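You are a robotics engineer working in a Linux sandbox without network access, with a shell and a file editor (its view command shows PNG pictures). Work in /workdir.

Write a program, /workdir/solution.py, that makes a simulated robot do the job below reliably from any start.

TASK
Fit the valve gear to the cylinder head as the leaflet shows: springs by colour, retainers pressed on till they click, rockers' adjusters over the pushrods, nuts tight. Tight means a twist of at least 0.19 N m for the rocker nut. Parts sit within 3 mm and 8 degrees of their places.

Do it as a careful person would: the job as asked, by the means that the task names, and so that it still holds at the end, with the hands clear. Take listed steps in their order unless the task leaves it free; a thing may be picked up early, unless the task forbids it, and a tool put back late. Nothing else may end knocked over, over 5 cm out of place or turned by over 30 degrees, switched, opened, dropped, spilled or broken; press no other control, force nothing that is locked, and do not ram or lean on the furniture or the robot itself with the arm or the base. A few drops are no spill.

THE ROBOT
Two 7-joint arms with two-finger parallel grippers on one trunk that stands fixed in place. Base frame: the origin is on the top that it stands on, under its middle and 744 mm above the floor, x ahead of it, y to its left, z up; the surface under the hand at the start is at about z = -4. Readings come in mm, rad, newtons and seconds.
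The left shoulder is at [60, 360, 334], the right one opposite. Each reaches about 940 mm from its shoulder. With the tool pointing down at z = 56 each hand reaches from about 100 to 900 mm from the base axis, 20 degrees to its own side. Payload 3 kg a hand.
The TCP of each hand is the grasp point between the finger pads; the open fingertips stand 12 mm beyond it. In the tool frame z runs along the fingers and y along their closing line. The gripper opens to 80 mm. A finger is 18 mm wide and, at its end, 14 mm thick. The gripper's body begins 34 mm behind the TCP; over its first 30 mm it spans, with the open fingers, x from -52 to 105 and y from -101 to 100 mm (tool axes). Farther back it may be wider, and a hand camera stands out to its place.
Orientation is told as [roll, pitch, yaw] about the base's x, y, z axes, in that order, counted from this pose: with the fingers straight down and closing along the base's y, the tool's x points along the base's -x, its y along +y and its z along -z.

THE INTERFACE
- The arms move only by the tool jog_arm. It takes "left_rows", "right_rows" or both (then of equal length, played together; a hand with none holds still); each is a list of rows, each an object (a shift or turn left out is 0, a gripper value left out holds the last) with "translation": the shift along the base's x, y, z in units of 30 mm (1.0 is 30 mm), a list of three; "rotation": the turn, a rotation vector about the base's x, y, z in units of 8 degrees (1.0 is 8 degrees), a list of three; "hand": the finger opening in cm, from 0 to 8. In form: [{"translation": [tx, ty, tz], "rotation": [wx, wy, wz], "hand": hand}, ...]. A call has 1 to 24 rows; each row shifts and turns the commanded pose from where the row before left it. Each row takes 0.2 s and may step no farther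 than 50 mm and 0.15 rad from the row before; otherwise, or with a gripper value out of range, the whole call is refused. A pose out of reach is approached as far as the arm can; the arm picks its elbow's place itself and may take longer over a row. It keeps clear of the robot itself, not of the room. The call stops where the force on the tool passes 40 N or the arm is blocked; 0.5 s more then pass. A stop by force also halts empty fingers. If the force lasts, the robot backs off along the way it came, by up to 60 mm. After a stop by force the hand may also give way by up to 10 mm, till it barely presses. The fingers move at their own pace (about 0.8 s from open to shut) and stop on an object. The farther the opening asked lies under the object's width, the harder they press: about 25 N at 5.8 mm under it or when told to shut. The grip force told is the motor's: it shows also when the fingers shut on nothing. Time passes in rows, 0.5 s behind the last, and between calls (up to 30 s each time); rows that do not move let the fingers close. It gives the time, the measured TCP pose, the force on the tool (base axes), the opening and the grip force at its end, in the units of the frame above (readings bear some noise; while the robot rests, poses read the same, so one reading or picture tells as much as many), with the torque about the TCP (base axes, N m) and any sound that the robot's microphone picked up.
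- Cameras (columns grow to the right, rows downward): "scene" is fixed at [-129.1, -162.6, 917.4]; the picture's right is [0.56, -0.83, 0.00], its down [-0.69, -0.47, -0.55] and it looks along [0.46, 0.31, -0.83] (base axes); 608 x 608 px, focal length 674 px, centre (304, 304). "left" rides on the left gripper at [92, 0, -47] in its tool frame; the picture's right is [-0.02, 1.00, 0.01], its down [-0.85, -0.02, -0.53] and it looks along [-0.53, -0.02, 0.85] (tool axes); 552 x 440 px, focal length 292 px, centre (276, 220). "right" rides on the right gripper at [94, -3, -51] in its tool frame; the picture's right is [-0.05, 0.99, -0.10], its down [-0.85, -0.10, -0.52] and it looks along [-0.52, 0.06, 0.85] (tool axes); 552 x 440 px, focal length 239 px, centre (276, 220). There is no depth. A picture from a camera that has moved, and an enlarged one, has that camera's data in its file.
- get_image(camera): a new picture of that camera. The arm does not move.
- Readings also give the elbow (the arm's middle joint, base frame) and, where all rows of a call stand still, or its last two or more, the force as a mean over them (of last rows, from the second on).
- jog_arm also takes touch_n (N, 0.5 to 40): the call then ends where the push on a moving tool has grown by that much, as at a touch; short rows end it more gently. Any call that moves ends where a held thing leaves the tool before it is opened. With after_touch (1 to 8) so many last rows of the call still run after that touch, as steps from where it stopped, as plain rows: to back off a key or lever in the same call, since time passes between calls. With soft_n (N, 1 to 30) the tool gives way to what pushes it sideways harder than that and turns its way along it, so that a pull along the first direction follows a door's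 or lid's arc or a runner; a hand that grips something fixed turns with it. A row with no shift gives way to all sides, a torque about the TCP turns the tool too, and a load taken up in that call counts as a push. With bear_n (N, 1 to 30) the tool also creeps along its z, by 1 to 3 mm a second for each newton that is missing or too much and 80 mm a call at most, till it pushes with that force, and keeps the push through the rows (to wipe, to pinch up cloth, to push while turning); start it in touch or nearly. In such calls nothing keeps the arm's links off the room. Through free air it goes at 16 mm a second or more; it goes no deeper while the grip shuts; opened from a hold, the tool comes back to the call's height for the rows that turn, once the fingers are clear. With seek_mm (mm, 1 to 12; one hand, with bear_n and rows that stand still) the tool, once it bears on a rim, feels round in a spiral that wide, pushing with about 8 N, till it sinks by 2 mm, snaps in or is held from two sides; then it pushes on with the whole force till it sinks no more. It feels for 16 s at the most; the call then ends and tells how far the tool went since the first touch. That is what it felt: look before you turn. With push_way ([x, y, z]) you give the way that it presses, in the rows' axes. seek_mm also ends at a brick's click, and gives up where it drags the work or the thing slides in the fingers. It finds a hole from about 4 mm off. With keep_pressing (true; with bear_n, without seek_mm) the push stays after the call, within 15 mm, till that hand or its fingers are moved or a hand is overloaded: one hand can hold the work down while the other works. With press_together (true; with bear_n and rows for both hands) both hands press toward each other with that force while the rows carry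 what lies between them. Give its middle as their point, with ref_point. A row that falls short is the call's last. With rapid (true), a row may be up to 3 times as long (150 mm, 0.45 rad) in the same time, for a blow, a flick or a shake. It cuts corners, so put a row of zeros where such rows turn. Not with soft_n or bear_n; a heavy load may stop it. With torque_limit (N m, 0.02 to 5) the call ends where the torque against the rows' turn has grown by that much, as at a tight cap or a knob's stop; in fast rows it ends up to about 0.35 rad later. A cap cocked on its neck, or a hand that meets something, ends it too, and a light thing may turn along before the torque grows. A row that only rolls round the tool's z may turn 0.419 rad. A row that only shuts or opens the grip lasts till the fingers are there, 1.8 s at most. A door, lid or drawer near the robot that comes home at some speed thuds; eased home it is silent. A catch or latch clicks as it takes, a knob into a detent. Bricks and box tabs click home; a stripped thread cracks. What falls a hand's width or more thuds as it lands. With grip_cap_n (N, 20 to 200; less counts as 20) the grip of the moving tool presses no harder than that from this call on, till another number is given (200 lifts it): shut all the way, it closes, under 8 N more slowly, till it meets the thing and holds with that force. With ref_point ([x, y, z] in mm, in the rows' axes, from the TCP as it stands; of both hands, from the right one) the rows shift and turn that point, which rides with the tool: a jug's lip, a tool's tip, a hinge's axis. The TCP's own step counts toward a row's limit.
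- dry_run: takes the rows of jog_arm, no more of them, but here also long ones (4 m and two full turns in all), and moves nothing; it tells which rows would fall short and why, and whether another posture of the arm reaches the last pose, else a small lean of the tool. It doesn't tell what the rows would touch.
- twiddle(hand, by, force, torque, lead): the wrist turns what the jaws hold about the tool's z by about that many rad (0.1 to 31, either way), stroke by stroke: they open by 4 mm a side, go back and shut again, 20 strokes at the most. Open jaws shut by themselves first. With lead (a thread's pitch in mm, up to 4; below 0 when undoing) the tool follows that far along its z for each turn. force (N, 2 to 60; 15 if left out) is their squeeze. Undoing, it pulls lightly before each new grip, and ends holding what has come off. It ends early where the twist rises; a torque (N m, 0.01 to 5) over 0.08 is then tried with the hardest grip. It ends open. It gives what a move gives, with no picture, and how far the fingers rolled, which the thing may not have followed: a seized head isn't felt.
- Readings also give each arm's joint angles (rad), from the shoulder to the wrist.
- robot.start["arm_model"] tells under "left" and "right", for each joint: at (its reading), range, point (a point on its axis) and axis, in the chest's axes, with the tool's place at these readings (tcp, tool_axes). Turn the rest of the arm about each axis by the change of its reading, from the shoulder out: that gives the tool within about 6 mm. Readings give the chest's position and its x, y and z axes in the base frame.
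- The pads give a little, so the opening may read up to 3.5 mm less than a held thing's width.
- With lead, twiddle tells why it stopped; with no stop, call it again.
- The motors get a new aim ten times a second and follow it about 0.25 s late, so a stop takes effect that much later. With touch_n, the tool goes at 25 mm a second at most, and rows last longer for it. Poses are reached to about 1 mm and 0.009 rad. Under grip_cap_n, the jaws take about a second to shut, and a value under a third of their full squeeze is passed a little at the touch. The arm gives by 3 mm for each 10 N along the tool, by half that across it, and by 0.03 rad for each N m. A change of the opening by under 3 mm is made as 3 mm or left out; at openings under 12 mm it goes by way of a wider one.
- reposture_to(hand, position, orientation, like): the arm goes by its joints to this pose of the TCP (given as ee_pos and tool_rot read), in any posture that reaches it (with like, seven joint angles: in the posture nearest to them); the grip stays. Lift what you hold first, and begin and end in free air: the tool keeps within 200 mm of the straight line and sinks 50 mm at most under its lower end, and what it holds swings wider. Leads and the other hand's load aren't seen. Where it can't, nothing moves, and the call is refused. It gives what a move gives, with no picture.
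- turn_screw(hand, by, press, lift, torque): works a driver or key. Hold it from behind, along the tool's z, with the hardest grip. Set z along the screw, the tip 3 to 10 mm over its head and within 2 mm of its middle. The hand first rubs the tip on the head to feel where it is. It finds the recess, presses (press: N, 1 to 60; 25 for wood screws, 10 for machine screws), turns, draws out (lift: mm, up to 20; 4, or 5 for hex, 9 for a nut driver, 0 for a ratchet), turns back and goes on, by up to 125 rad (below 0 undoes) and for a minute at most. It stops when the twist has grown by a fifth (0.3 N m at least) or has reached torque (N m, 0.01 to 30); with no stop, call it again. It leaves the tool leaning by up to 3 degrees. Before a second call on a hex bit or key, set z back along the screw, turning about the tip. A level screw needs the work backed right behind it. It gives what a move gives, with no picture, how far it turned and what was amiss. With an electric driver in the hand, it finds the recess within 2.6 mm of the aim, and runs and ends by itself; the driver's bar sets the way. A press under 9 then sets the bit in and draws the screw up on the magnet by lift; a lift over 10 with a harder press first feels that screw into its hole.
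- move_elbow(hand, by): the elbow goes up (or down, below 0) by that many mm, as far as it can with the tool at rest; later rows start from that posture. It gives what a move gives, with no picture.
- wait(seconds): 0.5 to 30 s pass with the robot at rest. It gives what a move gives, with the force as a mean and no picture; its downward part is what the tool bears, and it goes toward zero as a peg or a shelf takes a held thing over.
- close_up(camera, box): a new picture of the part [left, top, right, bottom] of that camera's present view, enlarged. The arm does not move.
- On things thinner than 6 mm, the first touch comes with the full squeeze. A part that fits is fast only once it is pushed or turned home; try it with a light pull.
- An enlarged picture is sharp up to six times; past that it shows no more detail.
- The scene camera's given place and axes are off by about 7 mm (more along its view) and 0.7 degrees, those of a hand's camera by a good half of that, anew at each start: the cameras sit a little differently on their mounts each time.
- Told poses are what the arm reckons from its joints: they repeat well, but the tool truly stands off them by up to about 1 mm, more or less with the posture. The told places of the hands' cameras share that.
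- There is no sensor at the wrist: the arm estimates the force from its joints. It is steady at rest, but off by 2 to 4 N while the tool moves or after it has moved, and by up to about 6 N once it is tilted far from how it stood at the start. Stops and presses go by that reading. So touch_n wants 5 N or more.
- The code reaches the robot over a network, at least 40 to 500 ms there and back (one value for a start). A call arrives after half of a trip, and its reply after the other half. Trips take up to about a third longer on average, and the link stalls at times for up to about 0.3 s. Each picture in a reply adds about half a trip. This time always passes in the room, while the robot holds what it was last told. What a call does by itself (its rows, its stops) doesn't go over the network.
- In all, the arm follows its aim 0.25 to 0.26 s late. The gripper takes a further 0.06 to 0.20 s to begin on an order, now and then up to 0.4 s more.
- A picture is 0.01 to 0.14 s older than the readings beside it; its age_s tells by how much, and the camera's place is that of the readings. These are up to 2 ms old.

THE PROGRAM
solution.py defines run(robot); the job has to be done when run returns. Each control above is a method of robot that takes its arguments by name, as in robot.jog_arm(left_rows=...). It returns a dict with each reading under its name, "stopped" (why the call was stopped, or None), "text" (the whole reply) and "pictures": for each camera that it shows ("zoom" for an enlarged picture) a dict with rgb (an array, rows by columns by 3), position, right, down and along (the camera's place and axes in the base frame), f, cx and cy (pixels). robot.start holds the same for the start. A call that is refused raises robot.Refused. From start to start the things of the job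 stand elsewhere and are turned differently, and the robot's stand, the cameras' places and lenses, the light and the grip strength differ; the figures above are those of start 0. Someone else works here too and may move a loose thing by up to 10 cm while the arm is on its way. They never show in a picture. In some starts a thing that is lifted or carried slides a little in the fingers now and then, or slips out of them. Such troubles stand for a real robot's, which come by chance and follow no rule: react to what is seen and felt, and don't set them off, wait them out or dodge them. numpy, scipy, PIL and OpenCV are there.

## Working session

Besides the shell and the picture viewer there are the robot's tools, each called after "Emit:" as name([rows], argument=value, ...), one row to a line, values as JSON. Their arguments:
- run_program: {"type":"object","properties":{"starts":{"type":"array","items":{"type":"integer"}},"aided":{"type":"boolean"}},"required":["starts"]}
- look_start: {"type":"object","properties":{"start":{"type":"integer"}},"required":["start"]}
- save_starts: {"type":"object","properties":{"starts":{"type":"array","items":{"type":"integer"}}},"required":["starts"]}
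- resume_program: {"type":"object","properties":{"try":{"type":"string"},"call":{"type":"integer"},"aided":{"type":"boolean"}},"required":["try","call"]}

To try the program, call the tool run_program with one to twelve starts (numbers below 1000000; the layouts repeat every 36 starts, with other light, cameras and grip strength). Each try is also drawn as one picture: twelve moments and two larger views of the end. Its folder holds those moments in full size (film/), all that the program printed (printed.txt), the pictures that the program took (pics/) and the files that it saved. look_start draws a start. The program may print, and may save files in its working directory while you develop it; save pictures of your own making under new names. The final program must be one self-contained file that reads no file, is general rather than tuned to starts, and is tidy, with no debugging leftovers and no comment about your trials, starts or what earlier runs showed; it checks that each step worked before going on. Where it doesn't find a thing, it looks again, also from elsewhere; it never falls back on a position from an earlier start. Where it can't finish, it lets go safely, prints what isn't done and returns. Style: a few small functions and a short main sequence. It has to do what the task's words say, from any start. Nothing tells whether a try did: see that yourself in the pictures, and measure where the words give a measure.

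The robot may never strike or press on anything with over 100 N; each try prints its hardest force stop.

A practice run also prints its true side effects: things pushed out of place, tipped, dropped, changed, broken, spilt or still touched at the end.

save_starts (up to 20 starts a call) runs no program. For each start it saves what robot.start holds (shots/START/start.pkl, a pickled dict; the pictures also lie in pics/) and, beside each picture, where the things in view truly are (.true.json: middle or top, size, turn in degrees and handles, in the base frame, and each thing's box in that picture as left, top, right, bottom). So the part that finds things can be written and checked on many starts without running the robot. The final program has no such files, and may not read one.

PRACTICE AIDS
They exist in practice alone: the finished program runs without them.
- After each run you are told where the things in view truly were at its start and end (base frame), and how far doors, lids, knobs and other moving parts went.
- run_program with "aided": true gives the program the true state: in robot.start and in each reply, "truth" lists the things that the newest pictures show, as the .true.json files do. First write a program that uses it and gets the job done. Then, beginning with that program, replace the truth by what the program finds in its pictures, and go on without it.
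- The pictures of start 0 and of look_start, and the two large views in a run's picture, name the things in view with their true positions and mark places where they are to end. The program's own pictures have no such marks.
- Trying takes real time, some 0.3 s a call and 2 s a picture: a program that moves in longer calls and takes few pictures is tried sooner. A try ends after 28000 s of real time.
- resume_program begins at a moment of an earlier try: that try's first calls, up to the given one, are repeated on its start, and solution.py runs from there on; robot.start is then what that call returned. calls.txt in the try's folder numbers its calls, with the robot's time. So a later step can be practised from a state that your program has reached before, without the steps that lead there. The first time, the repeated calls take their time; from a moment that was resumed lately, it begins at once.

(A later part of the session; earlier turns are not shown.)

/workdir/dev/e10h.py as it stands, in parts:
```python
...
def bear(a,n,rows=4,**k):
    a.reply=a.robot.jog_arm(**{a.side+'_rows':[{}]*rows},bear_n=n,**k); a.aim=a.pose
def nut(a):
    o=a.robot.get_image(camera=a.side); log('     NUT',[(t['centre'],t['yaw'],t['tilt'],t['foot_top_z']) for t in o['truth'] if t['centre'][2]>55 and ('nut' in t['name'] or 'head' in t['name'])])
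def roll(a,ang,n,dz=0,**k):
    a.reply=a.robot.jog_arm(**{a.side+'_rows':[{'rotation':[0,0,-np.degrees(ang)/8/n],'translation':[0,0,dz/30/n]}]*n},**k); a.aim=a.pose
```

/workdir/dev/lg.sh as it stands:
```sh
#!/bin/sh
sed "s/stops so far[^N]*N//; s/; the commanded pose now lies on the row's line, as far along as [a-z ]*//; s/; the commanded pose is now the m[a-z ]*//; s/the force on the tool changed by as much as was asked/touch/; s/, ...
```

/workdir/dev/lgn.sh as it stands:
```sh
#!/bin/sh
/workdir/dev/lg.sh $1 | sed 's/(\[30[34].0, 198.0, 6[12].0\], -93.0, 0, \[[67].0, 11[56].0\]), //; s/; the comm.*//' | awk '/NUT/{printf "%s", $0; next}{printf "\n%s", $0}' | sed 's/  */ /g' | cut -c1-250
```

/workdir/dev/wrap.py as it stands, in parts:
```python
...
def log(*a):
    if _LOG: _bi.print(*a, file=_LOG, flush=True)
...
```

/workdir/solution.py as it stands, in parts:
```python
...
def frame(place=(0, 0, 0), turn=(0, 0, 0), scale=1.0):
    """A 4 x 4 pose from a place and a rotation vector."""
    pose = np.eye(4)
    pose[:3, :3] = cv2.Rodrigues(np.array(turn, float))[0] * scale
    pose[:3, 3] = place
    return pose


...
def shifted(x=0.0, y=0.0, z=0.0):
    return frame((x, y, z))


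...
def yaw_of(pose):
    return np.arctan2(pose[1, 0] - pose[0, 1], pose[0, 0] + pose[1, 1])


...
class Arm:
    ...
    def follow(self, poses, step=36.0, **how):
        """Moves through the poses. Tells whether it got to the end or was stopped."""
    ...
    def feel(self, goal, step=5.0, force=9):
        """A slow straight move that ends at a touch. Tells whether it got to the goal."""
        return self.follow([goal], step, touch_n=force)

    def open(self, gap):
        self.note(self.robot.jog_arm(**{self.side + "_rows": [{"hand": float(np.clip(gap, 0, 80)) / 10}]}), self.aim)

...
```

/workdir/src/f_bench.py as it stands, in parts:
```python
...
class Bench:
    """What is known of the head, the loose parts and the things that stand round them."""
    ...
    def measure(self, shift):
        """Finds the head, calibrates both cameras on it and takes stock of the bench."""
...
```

```bash
cd /workdir && cat > dev/e12.py <<'EOF'
def nyaw(a):
    o=a.robot.get_image(camera=a.side); return [t['yaw'] for t in o['truth'] if t['centre'][2]>55 and 'nut' in t['name']][0]
def run(robot):
    L,R=[Arm(robot,s) for s in ('left','right')]
    def at(yaw,z=124.6): return frame((298.4,125.6,z),(0,0,yaw))
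    for c in range(20):
        R.open(31); R.follow([at(3.7-c*.15)]); R.follow([at(3.7-c*.15)]); R.open(0); y=nyaw(R); w=yaw_of(R.pose)
        def now(): return y+np.degrees((yaw_of(R.pose)-w+np.pi)%(2*np.pi)-np.pi)
        while now()>27:
            roll(R,.1,1); log('S',c,1,now(),R.reply['right_torque'][2])
        log('CHECK',now(),nyaw(R))
        while now()<85:
            roll(R,-.1,1); log('S',c,-1,now(),R.reply['right_torque'][2])
    for tq in (.05,.1,.1,.14,.14,.17,.17,.2,.2):
        R.open(31); R.follow([at(2.5)]); R.follow([at(2.5)])
        R.reply=robot.twiddle(hand='right',by=3,torque=tq); R.aim=R.pose; y=nyaw(R); log('TW',tq,y,R.reply['stopped'],R.reply['fingers rolled'],R.reply['strokes'])
        R.follow([at(yaw_of(R.pose))]); R.follow([at(1.)]); R.open(0); roll(R,-np.radians(80-y),4); log('TW back',nyaw(R))
EOF
cat src/[a-e]*.py dev/e10h.py dev/e12.py dev/wrap.py > solution.py
```

```text
(no output)
```

Emit:
resume_program(try="020_start0", call=188, aided=true)

```text
start 0: the program ran to its end; ended at 1094 s after 659 calls; force stops 0; side effects: head nut0 is still touched; head nut0 was turned back after it was tightened; picture: runs/022_start0/film.png
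truly, at the start (base frame, mm): cylinder head middle [304.0, 198.0, 62.0], turned -93.0 degrees; red valve spring middle [343.0, 437.0, 23.0], turned 136.0 degrees; pushrod middle [428.0, 375.0, 44.0], turned -155.0 degrees; rocker arm middle [433.0, 14.0, 18.0], turned -5.0 degrees; blue valve spring middle [345.0, 577.0, 23.0], turned 102.0 degrees; pushrod middle [421.0, 421.0, 44.0], turned -40.0 degrees; rocker arm middle [288.0, -111.0, 18.0], turned 70.0 degrees; blue valve spring middle [356.0, 405.0, 23.0], turned 26.0 degrees; pushrod middle [413.0, 467.0, 44.0], turned 107.0 degrees; rocker arm middle [198.0, 44.0, 18.0], turned -38.0 degrees; red valve spring middle [367.0, 471.0, 23.0], turned -150.0 degrees; pushrod middle [406.0, 513.0, 44.0], turned 33.0 degrees; rocker arm middle [412.0, -168.0, 18.0], turned -144.0 degrees; spring retainer middle [344.0, 631.0, 0.0], turned -122.0 degrees; rocker nut middle [255.0, 49.0, 16.0], turned -142.0 degrees; spring retainer middle [288.0, 494.0, 12.0], turned -97.0 degrees
truly, at the end (base frame, mm): cylinder head middle [303.0, 198.0, 62.0], turned -93.0 degrees; red valve spring middle [343.0, 437.0, 23.0], turned 136.0 degrees; pushrod middle [328.0, 124.0, 61.0], turned -158.0 degrees; rocker arm middle [433.0, 14.0, 18.0], turned -5.0 degrees; blue valve spring middle [268.0, 127.0, 66.0], turned 99.0 degrees; pushrod middle [421.0, 421.0, 44.0], turned -40.0 degrees; rocker arm middle [298.0, 125.0, 98.0], turned -91.0 degrees; blue valve spring middle [356.0, 405.0, 23.0], turned 26.0 degrees; pushrod middle [414.0, 467.0, 44.0], turned 107.0 degrees; rocker arm middle [198.0, 44.0, 18.0], turned -38.0 degrees; red valve spring middle [367.0, 471.0, 23.0], turned -150.0 degrees; pushrod middle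 [406.0, 513.0, 44.0], turned 33.0 degrees; rocker arm middle [412.0, -168.0, 18.0], turned -144.0 degrees; spring retainer middle [344.0, 631.0, 0.0], turned -122.0 degrees; rocker nut middle [298.0, 125.0, 113.0], turned 77.0 degrees; spring retainer middle [268.0, 127.0, 86.0], turned -108.0 degrees
```

```bash
cd /workdir && grep -E "^TW|rror" runs/022_start0/log.txt; grep CHECK runs/022_start0/log.txt | awk '{printf "%.0f/%s ", $2,$3}'; python3 - <<'EOF'
import numpy as np
A=np.array([[float(x) for x in l.split()[1:]] for l in open('/workdir/runs/022_start0/log.txt') if l.startswith('S ')])
print()
for lo in range(20,92,6):
    print(lo+3,*[f'{A[m,3].mean():.3f}±{A[m,3].std():.3f} n{m.sum()}' for d in (1,-1) for m in [(A[:,1]==d)&(A[:,2]>=lo)&(A[:,2]<lo+6)] if m.any()])
EOF
```

```text
TW 0.05 30.0 the twist at the wrist rose to the torque asked for 1.065 3
TW back 80.0
TW 0.1 23.0 the twist at the wrist rose to the torque asked for 0.733 2
TW back 80.0
TW 0.1 21.0 the twist at the wrist rose to the torque asked for 0.733 2
TW back 72.0
TW 0.14 17.0 the twist at the wrist rose to the torque asked for 0.733 2
TW back 76.0
TW 0.14 21.0 the twist at the wrist rose to the torque asked for 0.733 2
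TW back 73.0
TW 0.17 17.0 the twist at the wrist rose to the torque asked for 0.855 2
TW back 76.0
TW 0.17 16.0 None 3.002 2
TW back 77.0
TW 0.2 15.0 None 3.002 2
TW back 78.0
TW 0.2 16.0 None 3.002 2
TW back 77.0
22/26.0 26/27.0 21/22.0 21/21.0 26/26.0 26/28.0 24/23.0 25/23.0 22/23.0 23/23.0 22/19.0 24/25.0 24/28.0 23/22.0 24/23.0 22/22.0 22/24.0 24/24.0 25/25.0 25/28.0 
23 0.146±0.101 n17
29 0.080±0.075 n23 0.024±0.071 n20
35 0.067±0.056 n20 0.054±0.072 n20
41 0.076±0.077 n20 0.074±0.074 n20
47 0.089±0.070 n22 0.064±0.069 n22
53 0.077±0.075 n21 0.064±0.076 n21
59 0.070±0.096 n23 0.066±0.066 n21
65 0.074±0.088 n21 0.056±0.068 n24
71 0.058±0.062 n21 0.049±0.057 n20
77 0.058±0.069 n20 0.046±0.071 n20
83 0.047±0.074 n12 0.074±0.069 n20
89 0.005±0.066 n4 0.078±0.059 n17
```

```bash
cd /workdir && dev/lgn.sh 021_start0 | sed -n '3,18p' | cut -c1-200
cat > dev/e12.py <<'EOF'
def run(robot):
    L,R=[Arm(robot,s) for s in ('left','right')]
    def at(yaw,z=124.8): return frame((298.2,125.6,z),(0,0,yaw))
    R.open(31); R.reply=robot.twiddle(hand='right',by=3,torque=.12,lead=1.2); R.aim=R.pose; nut(R)
    R.follow([at(yaw_of(R.pose),145)]); R.open(13)
    for n in (15,20,20,25,25,28,28):
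        log('TOP',n); R.follow([at(2,145)]); R.follow([at(2,138)]); R.feel(at(2,130),3,6); bear(R,n)
        roll(R,.35,7,bear_n=n); nut(R); R.follow([shifted(z=16)@R.pose])
EOF
cat src/[a-e]*.py dev/e10h.py dev/e12.py dev/wrap.py > solution.py
```

```text
TOP 12
 #2 jog r t=291.8 [297.2, 125.7, 150.4] [0.005, 0.002, -3.138] F[2.1, 1.4, -0.8] Tz0.05 g31.2/0.1
 #3 jog r t=293.0 [297.4, 125.8, 150.3] [0.005, 0.002, -3.138] F[2.1, 1.5, -0.7] Tz0.06 g12.2/0.0
 #4 jog r t=294.4 [298.2, 125.4, 150.0] [0.0, -0.004, 2.799] F[-0.6, 0.5, -1.2] Tz0.09 g12.2/0.0
 #5 jog r t=295.6 [298.2, 125.7, 137.7] [0.0, -0.003, 2.803] F[0.2, 1.0, 0.7] Tz0.13 g12.2/0.0
 #6 jog r t=296.6 [298.1, 125.6, 135.3] [0.0, -0.003, 2.803] F[0.3, 1.2, 0.8] Tz0.13 g12.2/0.0
 #7 jog r t=298.2 {'bear_n': 30} [298.5, 126.6, 133.9] [0.0, -0.002, 2.803] F[-3.9, -6.9, 29.1] Tz0.12 g14.1/4.4
 #8 jog r t=300.1 {'bear_n': 30} [298.9, 126.7, 133.9] [0.004, 0.0, 2.396] F[-1.0, -1.2, 1.8] Tz0.08 g12.2/0.0 stopped in row 6: the force on the tool passed its limit at 53 N (the readings are from a
 #10 jog r t=303.0 {'bear_n': 30} [302.1, 126.1, 133.4] [0.0, -0.002, 1.595] F[2.8, -9.8, 29.4] Tz0.26 g12.2/0.1 NUT [([298.0, 126.0, 112.0], 3.0, 0, [104.0, 121.0])]
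 #12 jog r t=305.4 {'bear_n': 30} [302.3, 125.5, 133.9] [0.002, 0.002, 1.213] F[-0.2, 0.6, 0.6] Tz0.02 g12.2/0.1 stopped in row 6: the force on the tool passed its limit at 40 N (the readings are from
 #14 jog r t=307.2 [302.2, 125.5, 133.8] [0.0, 0.0, 1.215] F[-0.4, 0.9, -1.1] Tz0.0 g31.2/0.1 
 #15 jog r t=308.3 [298.6, 125.6, 149.5] [0.0, 0.0, 1.215] F[-0.4, 1.4, -1.8] Tz-0.09 g31.2/0.1 
 #16 jog r t=309.3 [298.8, 125.7, 149.4] [0.0, 0.0, 1.215] F[-0.3, 1.4, -1.6] Tz-0.1 g31.2/0.0 
 #17 jog r t=310.5 [298.3, 124.9, 150.4] [0.0, 0.0, 0.997] F[0.3, 1.2, -1.8] Tz-0.11 g31.2/0.1 
 #18 jog r t=311.9 [297.9, 125.9, 127.4] [0.0, 0.0, 0.998] F[0.2, 1.3, 0.2] Tz0.18 g31.2/0.0 
 #19 jog r t=312.9 [297.8, 125.7, 124.8] [0.0, 0.0, 0.998] F[-0.1, 1.1, -0.3] Tz0.14 g31.2/0.0 
```

Emit:
resume_program(try="020_start0", call=198, aided=true)

```text
start 0: the program crashed; ended at 365 s after 47 calls; force stops 0; side effects: the hand isn't clear of head nut0; picture: runs/023_start0/film.png
truly, at the start (base frame, mm): cylinder head middle [304.0, 198.0, 62.0], turned -93.0 degrees; red valve spring middle [343.0, 437.0, 23.0], turned 136.0 degrees; pushrod middle [428.0, 375.0, 44.0], turned -155.0 degrees; rocker arm middle [433.0, 14.0, 18.0], turned -5.0 degrees; blue valve spring middle [345.0, 577.0, 23.0], turned 102.0 degrees; pushrod middle [421.0, 421.0, 44.0], turned -40.0 degrees; rocker arm middle [288.0, -111.0, 18.0], turned 70.0 degrees; blue valve spring middle [356.0, 405.0, 23.0], turned 26.0 degrees; pushrod middle [413.0, 467.0, 44.0], turned 107.0 degrees; rocker arm middle [198.0, 44.0, 18.0], turned -38.0 degrees; red valve spring middle [367.0, 471.0, 23.0], turned -150.0 degrees; pushrod middle [406.0, 513.0, 44.0], turned 33.0 degrees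; rocker arm middle [412.0, -168.0, 18.0], turned -144.0 degrees; spring retainer middle [344.0, 631.0, 0.0], turned -122.0 degrees; rocker nut middle [255.0, 49.0, 16.0], turned -142.0 degrees; spring retainer middle [288.0, 494.0, 12.0], turned -97.0 degrees
truly, at the end (base frame, mm): cylinder head middle [304.0, 199.0, 61.0], turned -93.0 degrees; red valve spring middle [343.0, 437.0, 23.0], turned 136.0 degrees; pushrod middle [328.0, 125.0, 60.0], turned -158.0 degrees; rocker arm middle [433.0, 14.0, 18.0], turned -5.0 degrees; blue valve spring middle [268.0, 129.0, 66.0], turned 99.0 degrees; pushrod middle [421.0, 422.0, 44.0], turned -40.0 degrees; rocker arm middle [298.0, 127.0, 98.0], turned -91.0 degrees; blue valve spring middle [356.0, 405.0, 23.0], turned 26.0 degrees; pushrod middle [414.0, 468.0, 44.0], turned 107.0 degrees; rocker arm middle [198.0, 44.0, 18.0], turned -38.0 degrees; red valve spring middle [367.0, 471.0, 23.0], turned -150.0 degrees; pushrod middle [406.0, 514.0, 44.0], turned 33.0 degrees; spring retainer middle [344.0, 631.0, 0.0], turned -122.0 degrees; rocker nut middle [298.0, 127.0, 113.0], turned 3.0 degrees; spring retainer middle [268.0, 128.0, 86.0], turned -108.0 degrees; rocker nut middle [262.0, 3.0, 16.0], turned 47.0 degrees
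Traceback (most recent call last):
  File "solution.py", line 637, in run
    _real_run(_Rec(robot))
    ~~~~~~~~~^^^^^^^^^^^^^
  File "solution.py", line 600, in run
    roll(R,.35,7,bear_n=n); nut(R); R.follow([shifted(z=16)@R.pose])
                                    ~~~~~~~~^^^^^^^^^^^^^^^^^^^^^^^^
  File "solution.py", line 549, in follow
    raise Trouble(f"the {self.side} arm fell short")
<run_path>.Trouble: the right arm fell short
```

```bash
cd /workdir && dev/lgn.sh 023_start0 | cut -c1-220
```

```text
 #1 jog r t=290.7 [298.7, 125.6, 124.5] [-0.002, -0.002, -3.138] F[-0.2, 1.0, -0.8] Tz0.0 g31.2/0.1
 #2 twi r t=303.6 {'by': 3, 'torque': 0.12, 'lead': 1.2} [298.6, 125.5, 124.3] [0.0, 0.002, 3.11] F[-0.6, 1.6, 0.7] Tz-0.01 g35.3/0.1 fingers rolled: 0.559 strokes: 2 stopped: the twist at the wrist rose to the torque as
 #4 jog r t=305.2 [298.3, 125.3, 145.0] [0.0, 0.002, 3.11] F[0.1, 1.0, -1.7] Tz-0.03 g35.3/0.0
 #5 jog r t=306.7 [298.2, 125.4, 145.2] [0.0, 0.002, 3.11] F[0.1, 0.8, -2.0] Tz-0.02 g13.3/0.1
TOP 15
 #6 jog r t=309.3 [298.2, 125.8, 145.0] [0.0, -0.002, 1.996] F[-0.5, 1.1, -0.4] Tz-0.08 g13.3/0.0
 #7 jog r t=310.3 [298.1, 125.6, 137.5] [0.0, -0.002, 2.002] F[0.4, 1.7, 0.5] Tz-0.03 g13.3/0.0
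 #8 jog r t=311.9 {'touch_n': 6} [298.1, 125.9, 133.9] [0.0, -0.002, 2.002] F[-0.5, 1.6, 0.2] Tz0.03 g13.3/0.0 stopped in row 3: touch
 #9 jog r t=313.5 {'bear_n': 15} [298.1, 125.9, 133.6] [0.0, -0.002, 2.002] F[-3.2, -3.8, 14.1] Tz0.02 g13.7/0.0
 #10 jog r t=315.7 {'bear_n': 15} [299.5, 125.1, 133.7] [0.0, 0.0, 1.658] F[-0.8, -5.3, 14.2] Tz0.19 g13.3/0.0 NUT [([298.0, 126.0, 113.0], 13.0, 0, [104.0, 121.0])]
 #12 jog r t=317.2 [298.2, 125.8, 142.7] [0.0, 0.0, 1.655] F[-0.3, 0.3, -0.8] Tz-0.02 g13.3/0.1
TOP 20
 #13 jog r t=318.7 [298.4, 125.4, 145.5] [-0.002, 0.0, 2.0] F[0.3, 1.3, -1.2] Tz-0.09 g13.3/0.0
 #14 jog r t=319.7 [298.1, 125.4, 138.7] [0.0, 0.0, 1.997] F[0.0, 1.4, -0.6] Tz0.09 g13.3/0.0
 #15 jog r t=321.3 {'touch_n': 6} [298.3, 125.5, 133.8] [0.0, 0.0, 1.997] F[-0.4, 0.6, 1.1] Tz0.08 g13.3/0.0 stopped in row 3: touch
 #16 jog r t=322.9 {'bear_n': 20} [298.5, 125.7, 133.6] [-0.002, -0.002, 1.997] F[-1.8, -5.5, 20.4] Tz0.11 g14.1/1.3
 #17 jog r t=325.1 {'bear_n': 20} [299.7, 125.5, 133.9] [0.0, -0.002, 1.651] F[1.2, -5.2, 18.8] Tz0.13 g12.9/0.0 NUT [([298.0, 126.0, 112.0], 9.0, 0, [104.0, 121.0])]
 #19 jog r t=326.6 [297.6, 125.1, 140.3] [0.002, 0.0, 1.649] F[0.1, 0.4, -1.2] Tz-0.04 g13.3/0.0
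TOP 20
 #20 jog r t=328.0 [298.8, 125.6, 145.2] [0.0, 0.0, 2.002] F[0.1, 0.9, -1.0] Tz-0.03 g13.3/0.0
 #21 jog r t=329.0 [298.3, 125.8, 137.8] [0.002, 0.0, 1.998] F[0.1, 1.3, -0.3] Tz0.13 g13.3/0.1
 #22 jog r t=330.6 {'touch_n': 6} [298.7, 126.2, 133.9] [0.002, 0.0, 1.998] F[-0.6, 1.0, 0.1] Tz0.06 g13.3/0.1 stopped in row 3: touch
 #23 jog r t=332.2 {'bear_n': 20} [298.9, 126.4, 133.7] [0.0, -0.002, 1.998] F[-1.7, -5.0, 19.3] Tz0.07 g13.3/0.0
 #24 jog r t=334.5 {'bear_n': 20} [300.5, 125.4, 133.6] [0.0, 0.0, 1.649] F[2.0, -8.7, 20.5] Tz0.24 g12.9/0.0 NUT [([298.0, 126.0, 112.0], 7.0, 0, [104.0, 121.0])]
 #26 jog r t=336.1 [298.2, 125.6, 140.9] [0.0, -0.001, 1.648] F[0.4, 0.5, -1.4] Tz-0.05 g13.3/0.1
TOP 25
 #27 jog r t=337.5 [298.6, 125.6, 145.1] [-0.002, 0.0, 2.002] F[0.0, 0.9, -1.4] Tz0.09 g13.3/0.1
 #28 jog r t=338.5 [298.4, 125.8, 138.0] [-0.002, 0.0, 1.999] F[-0.3, 2.0, 0.5] Tz0.3 g13.3/0.0
 #29 jog r t=340.3 {'touch_n': 6} [298.8, 126.1, 133.7] [-0.002, 0.0, 1.999] F[0.6, 2.2, 1.1] Tz0.27 g13.3/0.1 stopped in row 3: touch
 #30 jog r t=341.9 {'bear_n': 25} [299.2, 126.3, 133.4] [0.0, -0.002, 1.999] F[-1.7, -6.1, 25.2] Tz0.32 g14.1/2.3
 #31 jog r t=344.1 {'bear_n': 25} [300.4, 125.0, 133.5] [0.0, -0.002, 1.656] F[0.8, -9.6, 23.7] Tz0.3 g12.9/0.2 NUT [([303.0, 199.0, 61.0], -93.0, 0, [7.0, 115.0]), ([298.0, 126.0, 112.0], 5.0, 0, [104.0, 121.0])]
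 #33 jog r t=345.6 [298.1, 125.3, 138.7] [0.0, 0.0, 1.652] F[0.3, 0.9, -1.1] Tz0.04 g13.3/0.0
TOP 25
 #34 jog r t=347.0 [298.1, 126.5, 145.3] [-0.003, 0.0, 1.999] F[-0.2, 0.9, -1.1] Tz-0.01 g13.3/0.1
 #35 jog r t=348.0 [297.9, 125.3, 138.1] [-0.004, 0.0, 1.995] F[0.3, 1.4, 0.0] Tz0.12 g13.3/0.1
 #36 jog r t=349.7 {'touch_n': 6} [298.6, 125.8, 133.9] [0.003, 0.0, 2.002] F[0.0, 0.7, 1.1] Tz0.18 g13.3/0.0 stopped in row 3: touch
 #37 jog r t=351.3 {'bear_n': 25} [299.2, 126.3, 133.6] [0.0, 0.0, 2.002] F[-2.7, -7.7, 24.6] Tz0.15 g12.5/0.1
 #38 jog r t=353.5 {'bear_n': 25} [301.5, 126.7, 133.4] [0.002, -0.002, 1.654] F[2.6, -6.5, 25.1] Tz0.21 g12.9/0.1 NUT [([303.0, 199.0, 61.0], -93.0, 0, [7.0, 115.0]), ([298.0, 126.0, 112.0], 5.0, 0, [104.0, 121.0])]
 #40 jog r t=355.1 [297.9, 126.0, 137.4] [0.004, -0.002, 1.653] F[-0.1, 1.2, -2.0] Tz0.08 g13.3/0.1
TOP 28
 #41 jog r t=356.5 [298.3, 125.5, 145.0] [0.001, -0.002, 1.998] F[0.5, 1.8, -1.3] Tz0.06 g13.3/0.1
 #42 jog r t=357.5 [298.2, 125.2, 137.8] [0.003, -0.002, 1.995] F[-0.6, 0.9, -0.5] Tz0.24 g13.3/0.0
 #43 jog r t=359.1 {'touch_n': 6} [298.2, 125.9, 133.9] [0.0, 0.007, 2.003] F[-0.2, 1.0, 1.2] Tz0.18 g13.3/0.0 stopped in row 3: touch
 #44 jog r t=360.7 {'bear_n': 28} [298.5, 126.1, 133.5] [0.0, 0.002, 2.004] F[-5.2, -9.9, 27.2] Tz0.22 g13.3/0.0
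 #45 jog r t=363.0 {'bear_n': 28} [300.2, 125.1, 133.6] [0.002, 0.0, 1.658] F[-2.8, -11.5, 26.6] Tz0.45 g14.1/1.1 NUT [([304.0, 199.0, 61.0], -93.0, 0, [7.0, 115.0]), ([298.0, 127.0, 112.0], 3.0, 0, [104.0, 121.0])]
 #47 jog r t=364.7 [298.4, 125.5, 136.6] [-0.002, 0.007, 1.649] F[0.3, 0.1, -0.5] Tz0.15 g13.3/0.1
Traceback (most recent call last):
 File "solution.py", line 637, in run
 _real_run(_Rec(robot))
 ~~~~~~~~~^^^^^^^^^^^^^
 File "solution.py", line 600, in run
 roll(R,.35,7,bear_n=n); nut(R); R.follow([shifted(z=16)@R.pose])
 ~~~~~~~~^^^^^^^^^^^^^^^^^^^^^^^^
 File "solution.py", line 549, in follow
 raise Trouble(f"the {self.side} arm fell short")
<run_path>.Trouble: the right arm fell short
```

```bash
cd /workdir
cat > dev/e13.py <<'EOF'
def run(robot):
    import pickle,time
    b=Bench(robot)
    for a in b.arms:
        p=a.pose; a.follow([shifted(z=max(330-p[2,3],0))@p,shifted(min(450-p[0,3],0),0,max(330-p[2,3],0))@p])
    b.take_stock=lambda views: None
    b.measure(0)
    pickle.dump(dict(head=b.head,scale=b.scale,**{a.side:(a.mount,a.gain) for a in b.arms}),open('cal.pkl','wb'))
    log([t for t in robot.start['truth'] if t['name']=='cylinder head'])
EOF
cat src/[a-f]*.py dev/e13.py dev/wrap.py > solution.py
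```

```text
(no output)
```

Emit:
run_program(starts=[37,38,39,43], aided=true)

```text
start 37: the program ran to its end; ended at 102 s after 58 calls; force stops 0; side effects: none; picture: runs/024_start37/film.png
truly, at the start (base frame, mm): cylinder head middle [298.0, 130.0, 64.0], turned -92.0 degrees; red valve spring middle [367.0, 331.0, 22.0], turned 103.0 degrees; pushrod middle [418.0, 289.0, 44.0], turned 63.0 degrees; rocker arm middle [175.0, 109.0, 5.0], turned 3.0 degrees; blue valve spring middle [381.0, 445.0, 22.0], turned 144.0 degrees; pushrod middle [422.0, 340.0, 44.0], turned 93.0 degrees; rocker arm middle [406.0, 149.0, 16.0], turned -4.0 degrees; blue valve spring middle [333.0, 310.0, 22.0], turned -49.0 degrees; pushrod middle [425.0, 391.0, 44.0], turned 159.0 degrees; rocker arm middle [305.0, -121.0, 16.0], turned 159.0 degrees; red valve spring middle [322.0, 382.0, 22.0], turned -19.0 degrees; pushrod middle [429.0, 443.0, 44.0], turned -97.0 degrees; rocker arm middle [168.0, -192.0, 9.0], turned -38.0 degrees; spring retainer middle [171.0, 431.0, -2.0], turned 125.0 degrees; rocker nut middle [248.0, -33.0, 13.0], turned -160.0 degrees; spring retainer middle [261.0, 404.0, 9.0], turned 119.0 degrees
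truly, at the end (base frame, mm): cylinder head middle [298.0, 130.0, 64.0], turned -92.0 degrees; red valve spring middle [367.0, 331.0, 22.0], turned 103.0 degrees; pushrod middle [418.0, 289.0, 44.0], turned 63.0 degrees; rocker arm middle [175.0, 109.0, 5.0], turned 3.0 degrees; blue valve spring middle [381.0, 445.0, 22.0], turned 144.0 degrees; pushrod middle [422.0, 340.0, 44.0], turned 93.0 degrees; rocker arm middle [406.0, 149.0, 16.0], turned -4.0 degrees; blue valve spring middle [333.0, 310.0, 22.0], turned -49.0 degrees; pushrod middle [425.0, 391.0, 44.0], turned 159.0 degrees; red valve spring middle [322.0, 382.0, 22.0], turned -19.0 degrees; pushrod middle [429.0, 443.0, 44.0], turned -97.0 degrees; spring retainer middle [171.0, 431.0, -2.0], turned 125.0 degrees; rocker nut middle [248.0, -33.0, 13.0], turned -160.0 degrees; spring retainer middle [261.0, 404.0, 9.0], turned 119.0 degrees; spring retainer middle [275.0, 369.0, 9.0], turned -24.0 degrees; spring retainer middle [215.0, 303.0, 9.0], turned -19.0 degrees

start 38: the program ran to its end; ended at 96 s after 58 calls; force stops 0; side effects: none; picture: runs/024_start38/film.png
truly, at the start (base frame, mm): cylinder head middle [287.0, 134.0, 70.0], turned -91.0 degrees; red valve spring middle [310.0, 309.0, 28.0], turned 1.0 degrees; pushrod middle [404.0, 359.0, 50.0], turned 33.0 degrees; rocker arm middle [152.0, -37.0, 9.0], turned 11.0 degrees; blue valve spring middle [313.0, 508.0, 28.0], turned -68.0 degrees; pushrod middle [391.0, 408.0, 50.0], turned -177.0 degrees; rocker arm middle [352.0, -102.0, 22.0], turned -75.0 degrees; blue valve spring middle [311.0, 362.0, 28.0], turned 151.0 degrees; pushrod middle [377.0, 457.0, 50.0], turned 176.0 degrees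; rocker arm middle [382.0, -48.0, 22.0], turned -66.0 degrees; red valve spring middle [306.0, 433.0, 28.0], turned -59.0 degrees; pushrod middle [364.0, 507.0, 50.0], turned 13.0 degrees; rocker arm middle [198.0, -244.0, 22.0], turned 66.0 degrees; spring retainer middle [193.0, 529.0, 15.0], turned 88.0 degrees; rocker nut middle [290.0, -69.0, 20.0], turned -40.0 degrees; spring retainer middle [180.0, 446.0, 15.0], turned 55.0 degrees
truly, at the end (base frame, mm): cylinder head middle [287.0, 134.0, 70.0], turned -91.0 degrees; red valve spring middle [310.0, 309.0, 28.0], turned 1.0 degrees; pushrod middle [404.0, 359.0, 50.0], turned 33.0 degrees; rocker arm middle [152.0, -37.0, 9.0], turned 11.0 degrees; blue valve spring middle [313.0, 508.0, 28.0], turned -68.0 degrees; pushrod middle [391.0, 408.0, 50.0], turned -177.0 degrees; blue valve spring middle [311.0, 362.0, 28.0], turned 151.0 degrees; pushrod middle [377.0, 457.0, 50.0], turned 176.0 degrees; red valve spring middle [306.0, 433.0, 28.0], turned -59.0 degrees; pushrod middle [364.0, 507.0, 50.0], turned 13.0 degrees; rocker arm middle [198.0, -244.0, 22.0], turned 66.0 degrees; spring retainer middle [193.0, 529.0, 15.0], turned 88.0 degrees; rocker nut middle [290.0, -69.0, 20.0], turned -40.0 degrees; spring retainer middle [180.0, 446.0, 15.0], turned 55.0 degrees; rocker nut middle [210.0, -93.0, 20.0], turned -42.0 degrees; spring retainer middle [211.0, 392.0, 15.0], turned -3.0 degrees

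start 39: the program ran to its end; ended at 104 s after 58 calls; force stops 0; side effects: none; picture: runs/024_start39/film.png
truly, at the start (base frame, mm): cylinder head middle [284.0, 94.0, 67.0], turned -26.0 degrees; red valve spring middle [386.0, 333.0, 27.0], turned 30.0 degrees; pushrod middle [421.0, 279.0, 48.0], turned -139.0 degrees; rocker arm middle [430.0, -205.0, 10.0], turned 13.0 degrees; blue valve spring middle [376.0, 371.0, 27.0], turned 153.0 degrees; pushrod middle [437.0, 326.0, 48.0], turned 5.0 degrees; rocker arm middle [144.0, -17.0, 11.0], turned -97.0 degrees; blue valve spring middle [344.0, 266.0, 27.0], turned -74.0 degrees; pushrod middle [452.0, 373.0, 48.0], turned 52.0 degrees; rocker arm middle [340.0, -93.0, 21.0], turned 51.0 degrees; red valve spring middle [373.0, 407.0, 27.0], turned 171.0 degrees; pushrod middle [468.0, 420.0, 48.0], turned -132.0 degrees; rocker arm middle [317.0, -317.0, 11.0], turned 145.0 degrees; spring retainer middle [285.0, 487.0, 10.0], turned -9.0 degrees; rocker nut middle [176.0, -95.0, 19.0], turned 73.0 degrees; spring retainer middle [318.0, 432.0, 14.0], turned -110.0 degrees
truly, at the end (base frame, mm): cylinder head middle [284.0, 94.0, 67.0], turned -26.0 degrees; red valve spring middle [386.0, 333.0, 27.0], turned 30.0 degrees; rocker arm middle [430.0, -205.0, 10.0], turned 13.0 degrees; blue valve spring middle [376.0, 371.0, 27.0], turned 153.0 degrees; rocker arm middle [144.0, -17.0, 11.0], turned -97.0 degrees; blue valve spring middle [344.0, 266.0, 27.0], turned -74.0 degrees; pushrod middle [452.0, 373.0, 48.0], turned 52.0 degrees; rocker arm middle [340.0, -93.0, 21.0], turned 51.0 degrees; red valve spring middle [373.0, 407.0, 27.0], turned 171.0 degrees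; pushrod middle [468.0, 420.0, 48.0], turned -132.0 degrees; rocker arm middle [317.0, -317.0, 11.0], turned 145.0 degrees; spring retainer middle [285.0, 487.0, 10.0], turned -9.0 degrees; rocker nut middle [176.0, -95.0, 19.0], turned 73.0 degrees; spring retainer middle [318.0, 432.0, 14.0], turned -110.0 degrees; rocker nut middle [286.0, -124.0, 19.0], turned 0.0 degrees; spring retainer middle [290.0, 330.0, 14.0], turned 10.0 degrees

start 43: the program ran to its end; ended at 93 s after 58 calls; force stops 0; side effects: none; picture: runs/024_start43/film.png
truly, at the start (base frame, mm): cylinder head middle [327.0, 217.0, 63.0], turned -94.0 degrees; red valve spring middle [344.0, 359.0, 25.0], turned 169.0 degrees; pushrod middle [425.0, 405.0, 45.0], turned -17.0 degrees; rocker arm middle [469.0, 157.0, 20.0], turned 0.0 degrees; blue valve spring middle [344.0, 548.0, 25.0], turned 157.0 degrees; pushrod middle [431.0, 450.0, 45.0], turned -4.0 degrees; rocker arm middle [200.0, 67.0, 8.0], turned -1.0 degrees; blue valve spring middle [324.0, 463.0, 25.0], turned -153.0 degrees; pushrod middle [438.0, 496.0, 45.0], turned 86.0 degrees; rocker arm middle [213.0, -86.0, 12.0], turned 23.0 degrees; red valve spring middle [385.0, 463.0, 25.0], turned -176.0 degrees; pushrod middle [444.0, 542.0, 45.0], turned 155.0 degrees; rocker arm middle [377.0, -101.0, 20.0], turned -88.0 degrees; rocker nut middle [312.0, 56.0, 18.0], turned 148.0 degrees; spring retainer middle [285.0, 479.0, 13.0], turned -128.0 degrees; rocker nut middle [327.0, 15.0, 18.0], turned 127.0 degrees
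truly, at the end (base frame, mm): cylinder head middle [327.0, 217.0, 63.0], turned -94.0 degrees; red valve spring middle [344.0, 359.0, 25.0], turned 169.0 degrees; pushrod middle [425.0, 405.0, 45.0], turned -17.0 degrees; rocker arm middle [469.0, 157.0, 20.0], turned 0.0 degrees; blue valve spring middle [344.0, 548.0, 25.0], turned 157.0 degrees; rocker arm middle [200.0, 67.0, 8.0], turned -1.0 degrees; blue valve spring middle [324.0, 463.0, 25.0], turned -153.0 degrees; rocker arm middle [213.0, -86.0, 12.0], turned 23.0 degrees; red valve spring middle [385.0, 463.0, 25.0], turned -176.0 degrees; rocker nut middle [312.0, 56.0, 18.0], turned 148.0 degrees; spring retainer middle [285.0, 479.0, 13.0], turned -128.0 degrees; rocker nut middle [327.0, 15.0, 18.0], turned 127.0 degrees; spring retainer middle [221.0, 396.0, 13.0], turned -145.0 degrees; rocker nut middle [252.0, -66.0, 18.0], turned 4.0 degrees; spring retainer middle [302.0, 363.0, 13.0], turned -146.0 degrees; rocker nut middle [241.0, -146.0, 18.0], turned 112.0 degrees
```

```bash
cd /workdir; for d in runs/024_*; do echo $d; grep -v '^  #' $d/log.txt | cut -c1-250; grep -E "short|stopped" $d/log.txt | cut -c1-250; done
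```

```text
runs/024_start37
find_head 0.7324305377010771
calibrate right [0.7  0.7  0.25 0.7  0.7  0.29 0.7  0.7  0.29] [-1.03 -2.41  1.63] [296.52 129.6   52.17] 1.0265861003599737
calibrate left [0.66 0.66 0.32 0.66 0.66 0.28 0.66 0.66 0.26] [ 4.56 -1.24  7.3 ] [297.03 130.03  51.38] 1.0286838510789478
[{'name': 'cylinder head', 'centre': [298.0, 130.0, 64.0], 'size': [253.0, 131.0, 119.0], 'yaw': -92.0, 'tilt': 0, 'foot_top_z': [4.0, 123.0]}]
cpu 14.152947036
runs/024_start38
find_head 0.6802014311561488
calibrate right [0.62 0.62 0.62 0.62 0.62 0.62 0.49 0.62 0.62] [-0.09 -2.65 -1.  ] [285.97 134.17  57.12] 1.0206947368219856
calibrate left [0.64 0.65 0.65 0.64 0.65 0.65 0.64 0.65 0.65] [ 2.76 -1.87 -7.07] [285.29 134.62  57.58] 1.0216278023572938
[{'name': 'cylinder head', 'centre': [287.0, 134.0, 70.0], 'size': [251.0, 130.0, 119.0], 'yaw': -91.0, 'tilt': 0, 'foot_top_z': [11.0, 129.0]}]
cpu 13.973775605
runs/024_start39
find_head 0.6036962133565541
calibrate right [0.69 0.69 0.69 0.69 0.69 0.69 0.69 0.69 0.69] [ 2.44 -1.94  4.3 ] [283.82  93.2   55.72] 0.9869559786248516
calibrate left [0.55 0.55 0.55 0.55 0.55 0.55 0.55 0.55 0.55] [-0.64 -0.72  0.39] [283.35  93.1   55.38] 0.9898303473445029
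[{'name': 'cylinder head', 'centre': [284.0, 94.0, 67.0], 'size': [243.0, 126.0, 115.0], 'yaw': -26.0, 'tilt': 0, 'foot_top_z': [10.0, 125.0]}]
cpu 13.521643145
runs/024_start43
find_head 0.6090627943156289
calibrate right [0.66 0.66 0.66 0.66 0.66 0.66 0.6  0.66 0.66] [-1.68 -2.29 -9.62] [325.53 216.55  52.42] 0.9249970328182745
calibrate left [0.59 0.59 0.59 0.59 0.59 0.59 0.59 0.59 0.59] [ 1.03  1.2  -4.11] [325.67 216.75  52.07] 0.9263451477969306
[{'name': 'cylinder head', 'centre': [327.0, 217.0, 63.0], 'size': [228.0, 118.0, 107.0], 'yaw': -94.0, 'tilt': 0, 'foot_top_z': [9.0, 117.0]}]
cpu 13.626038836
```

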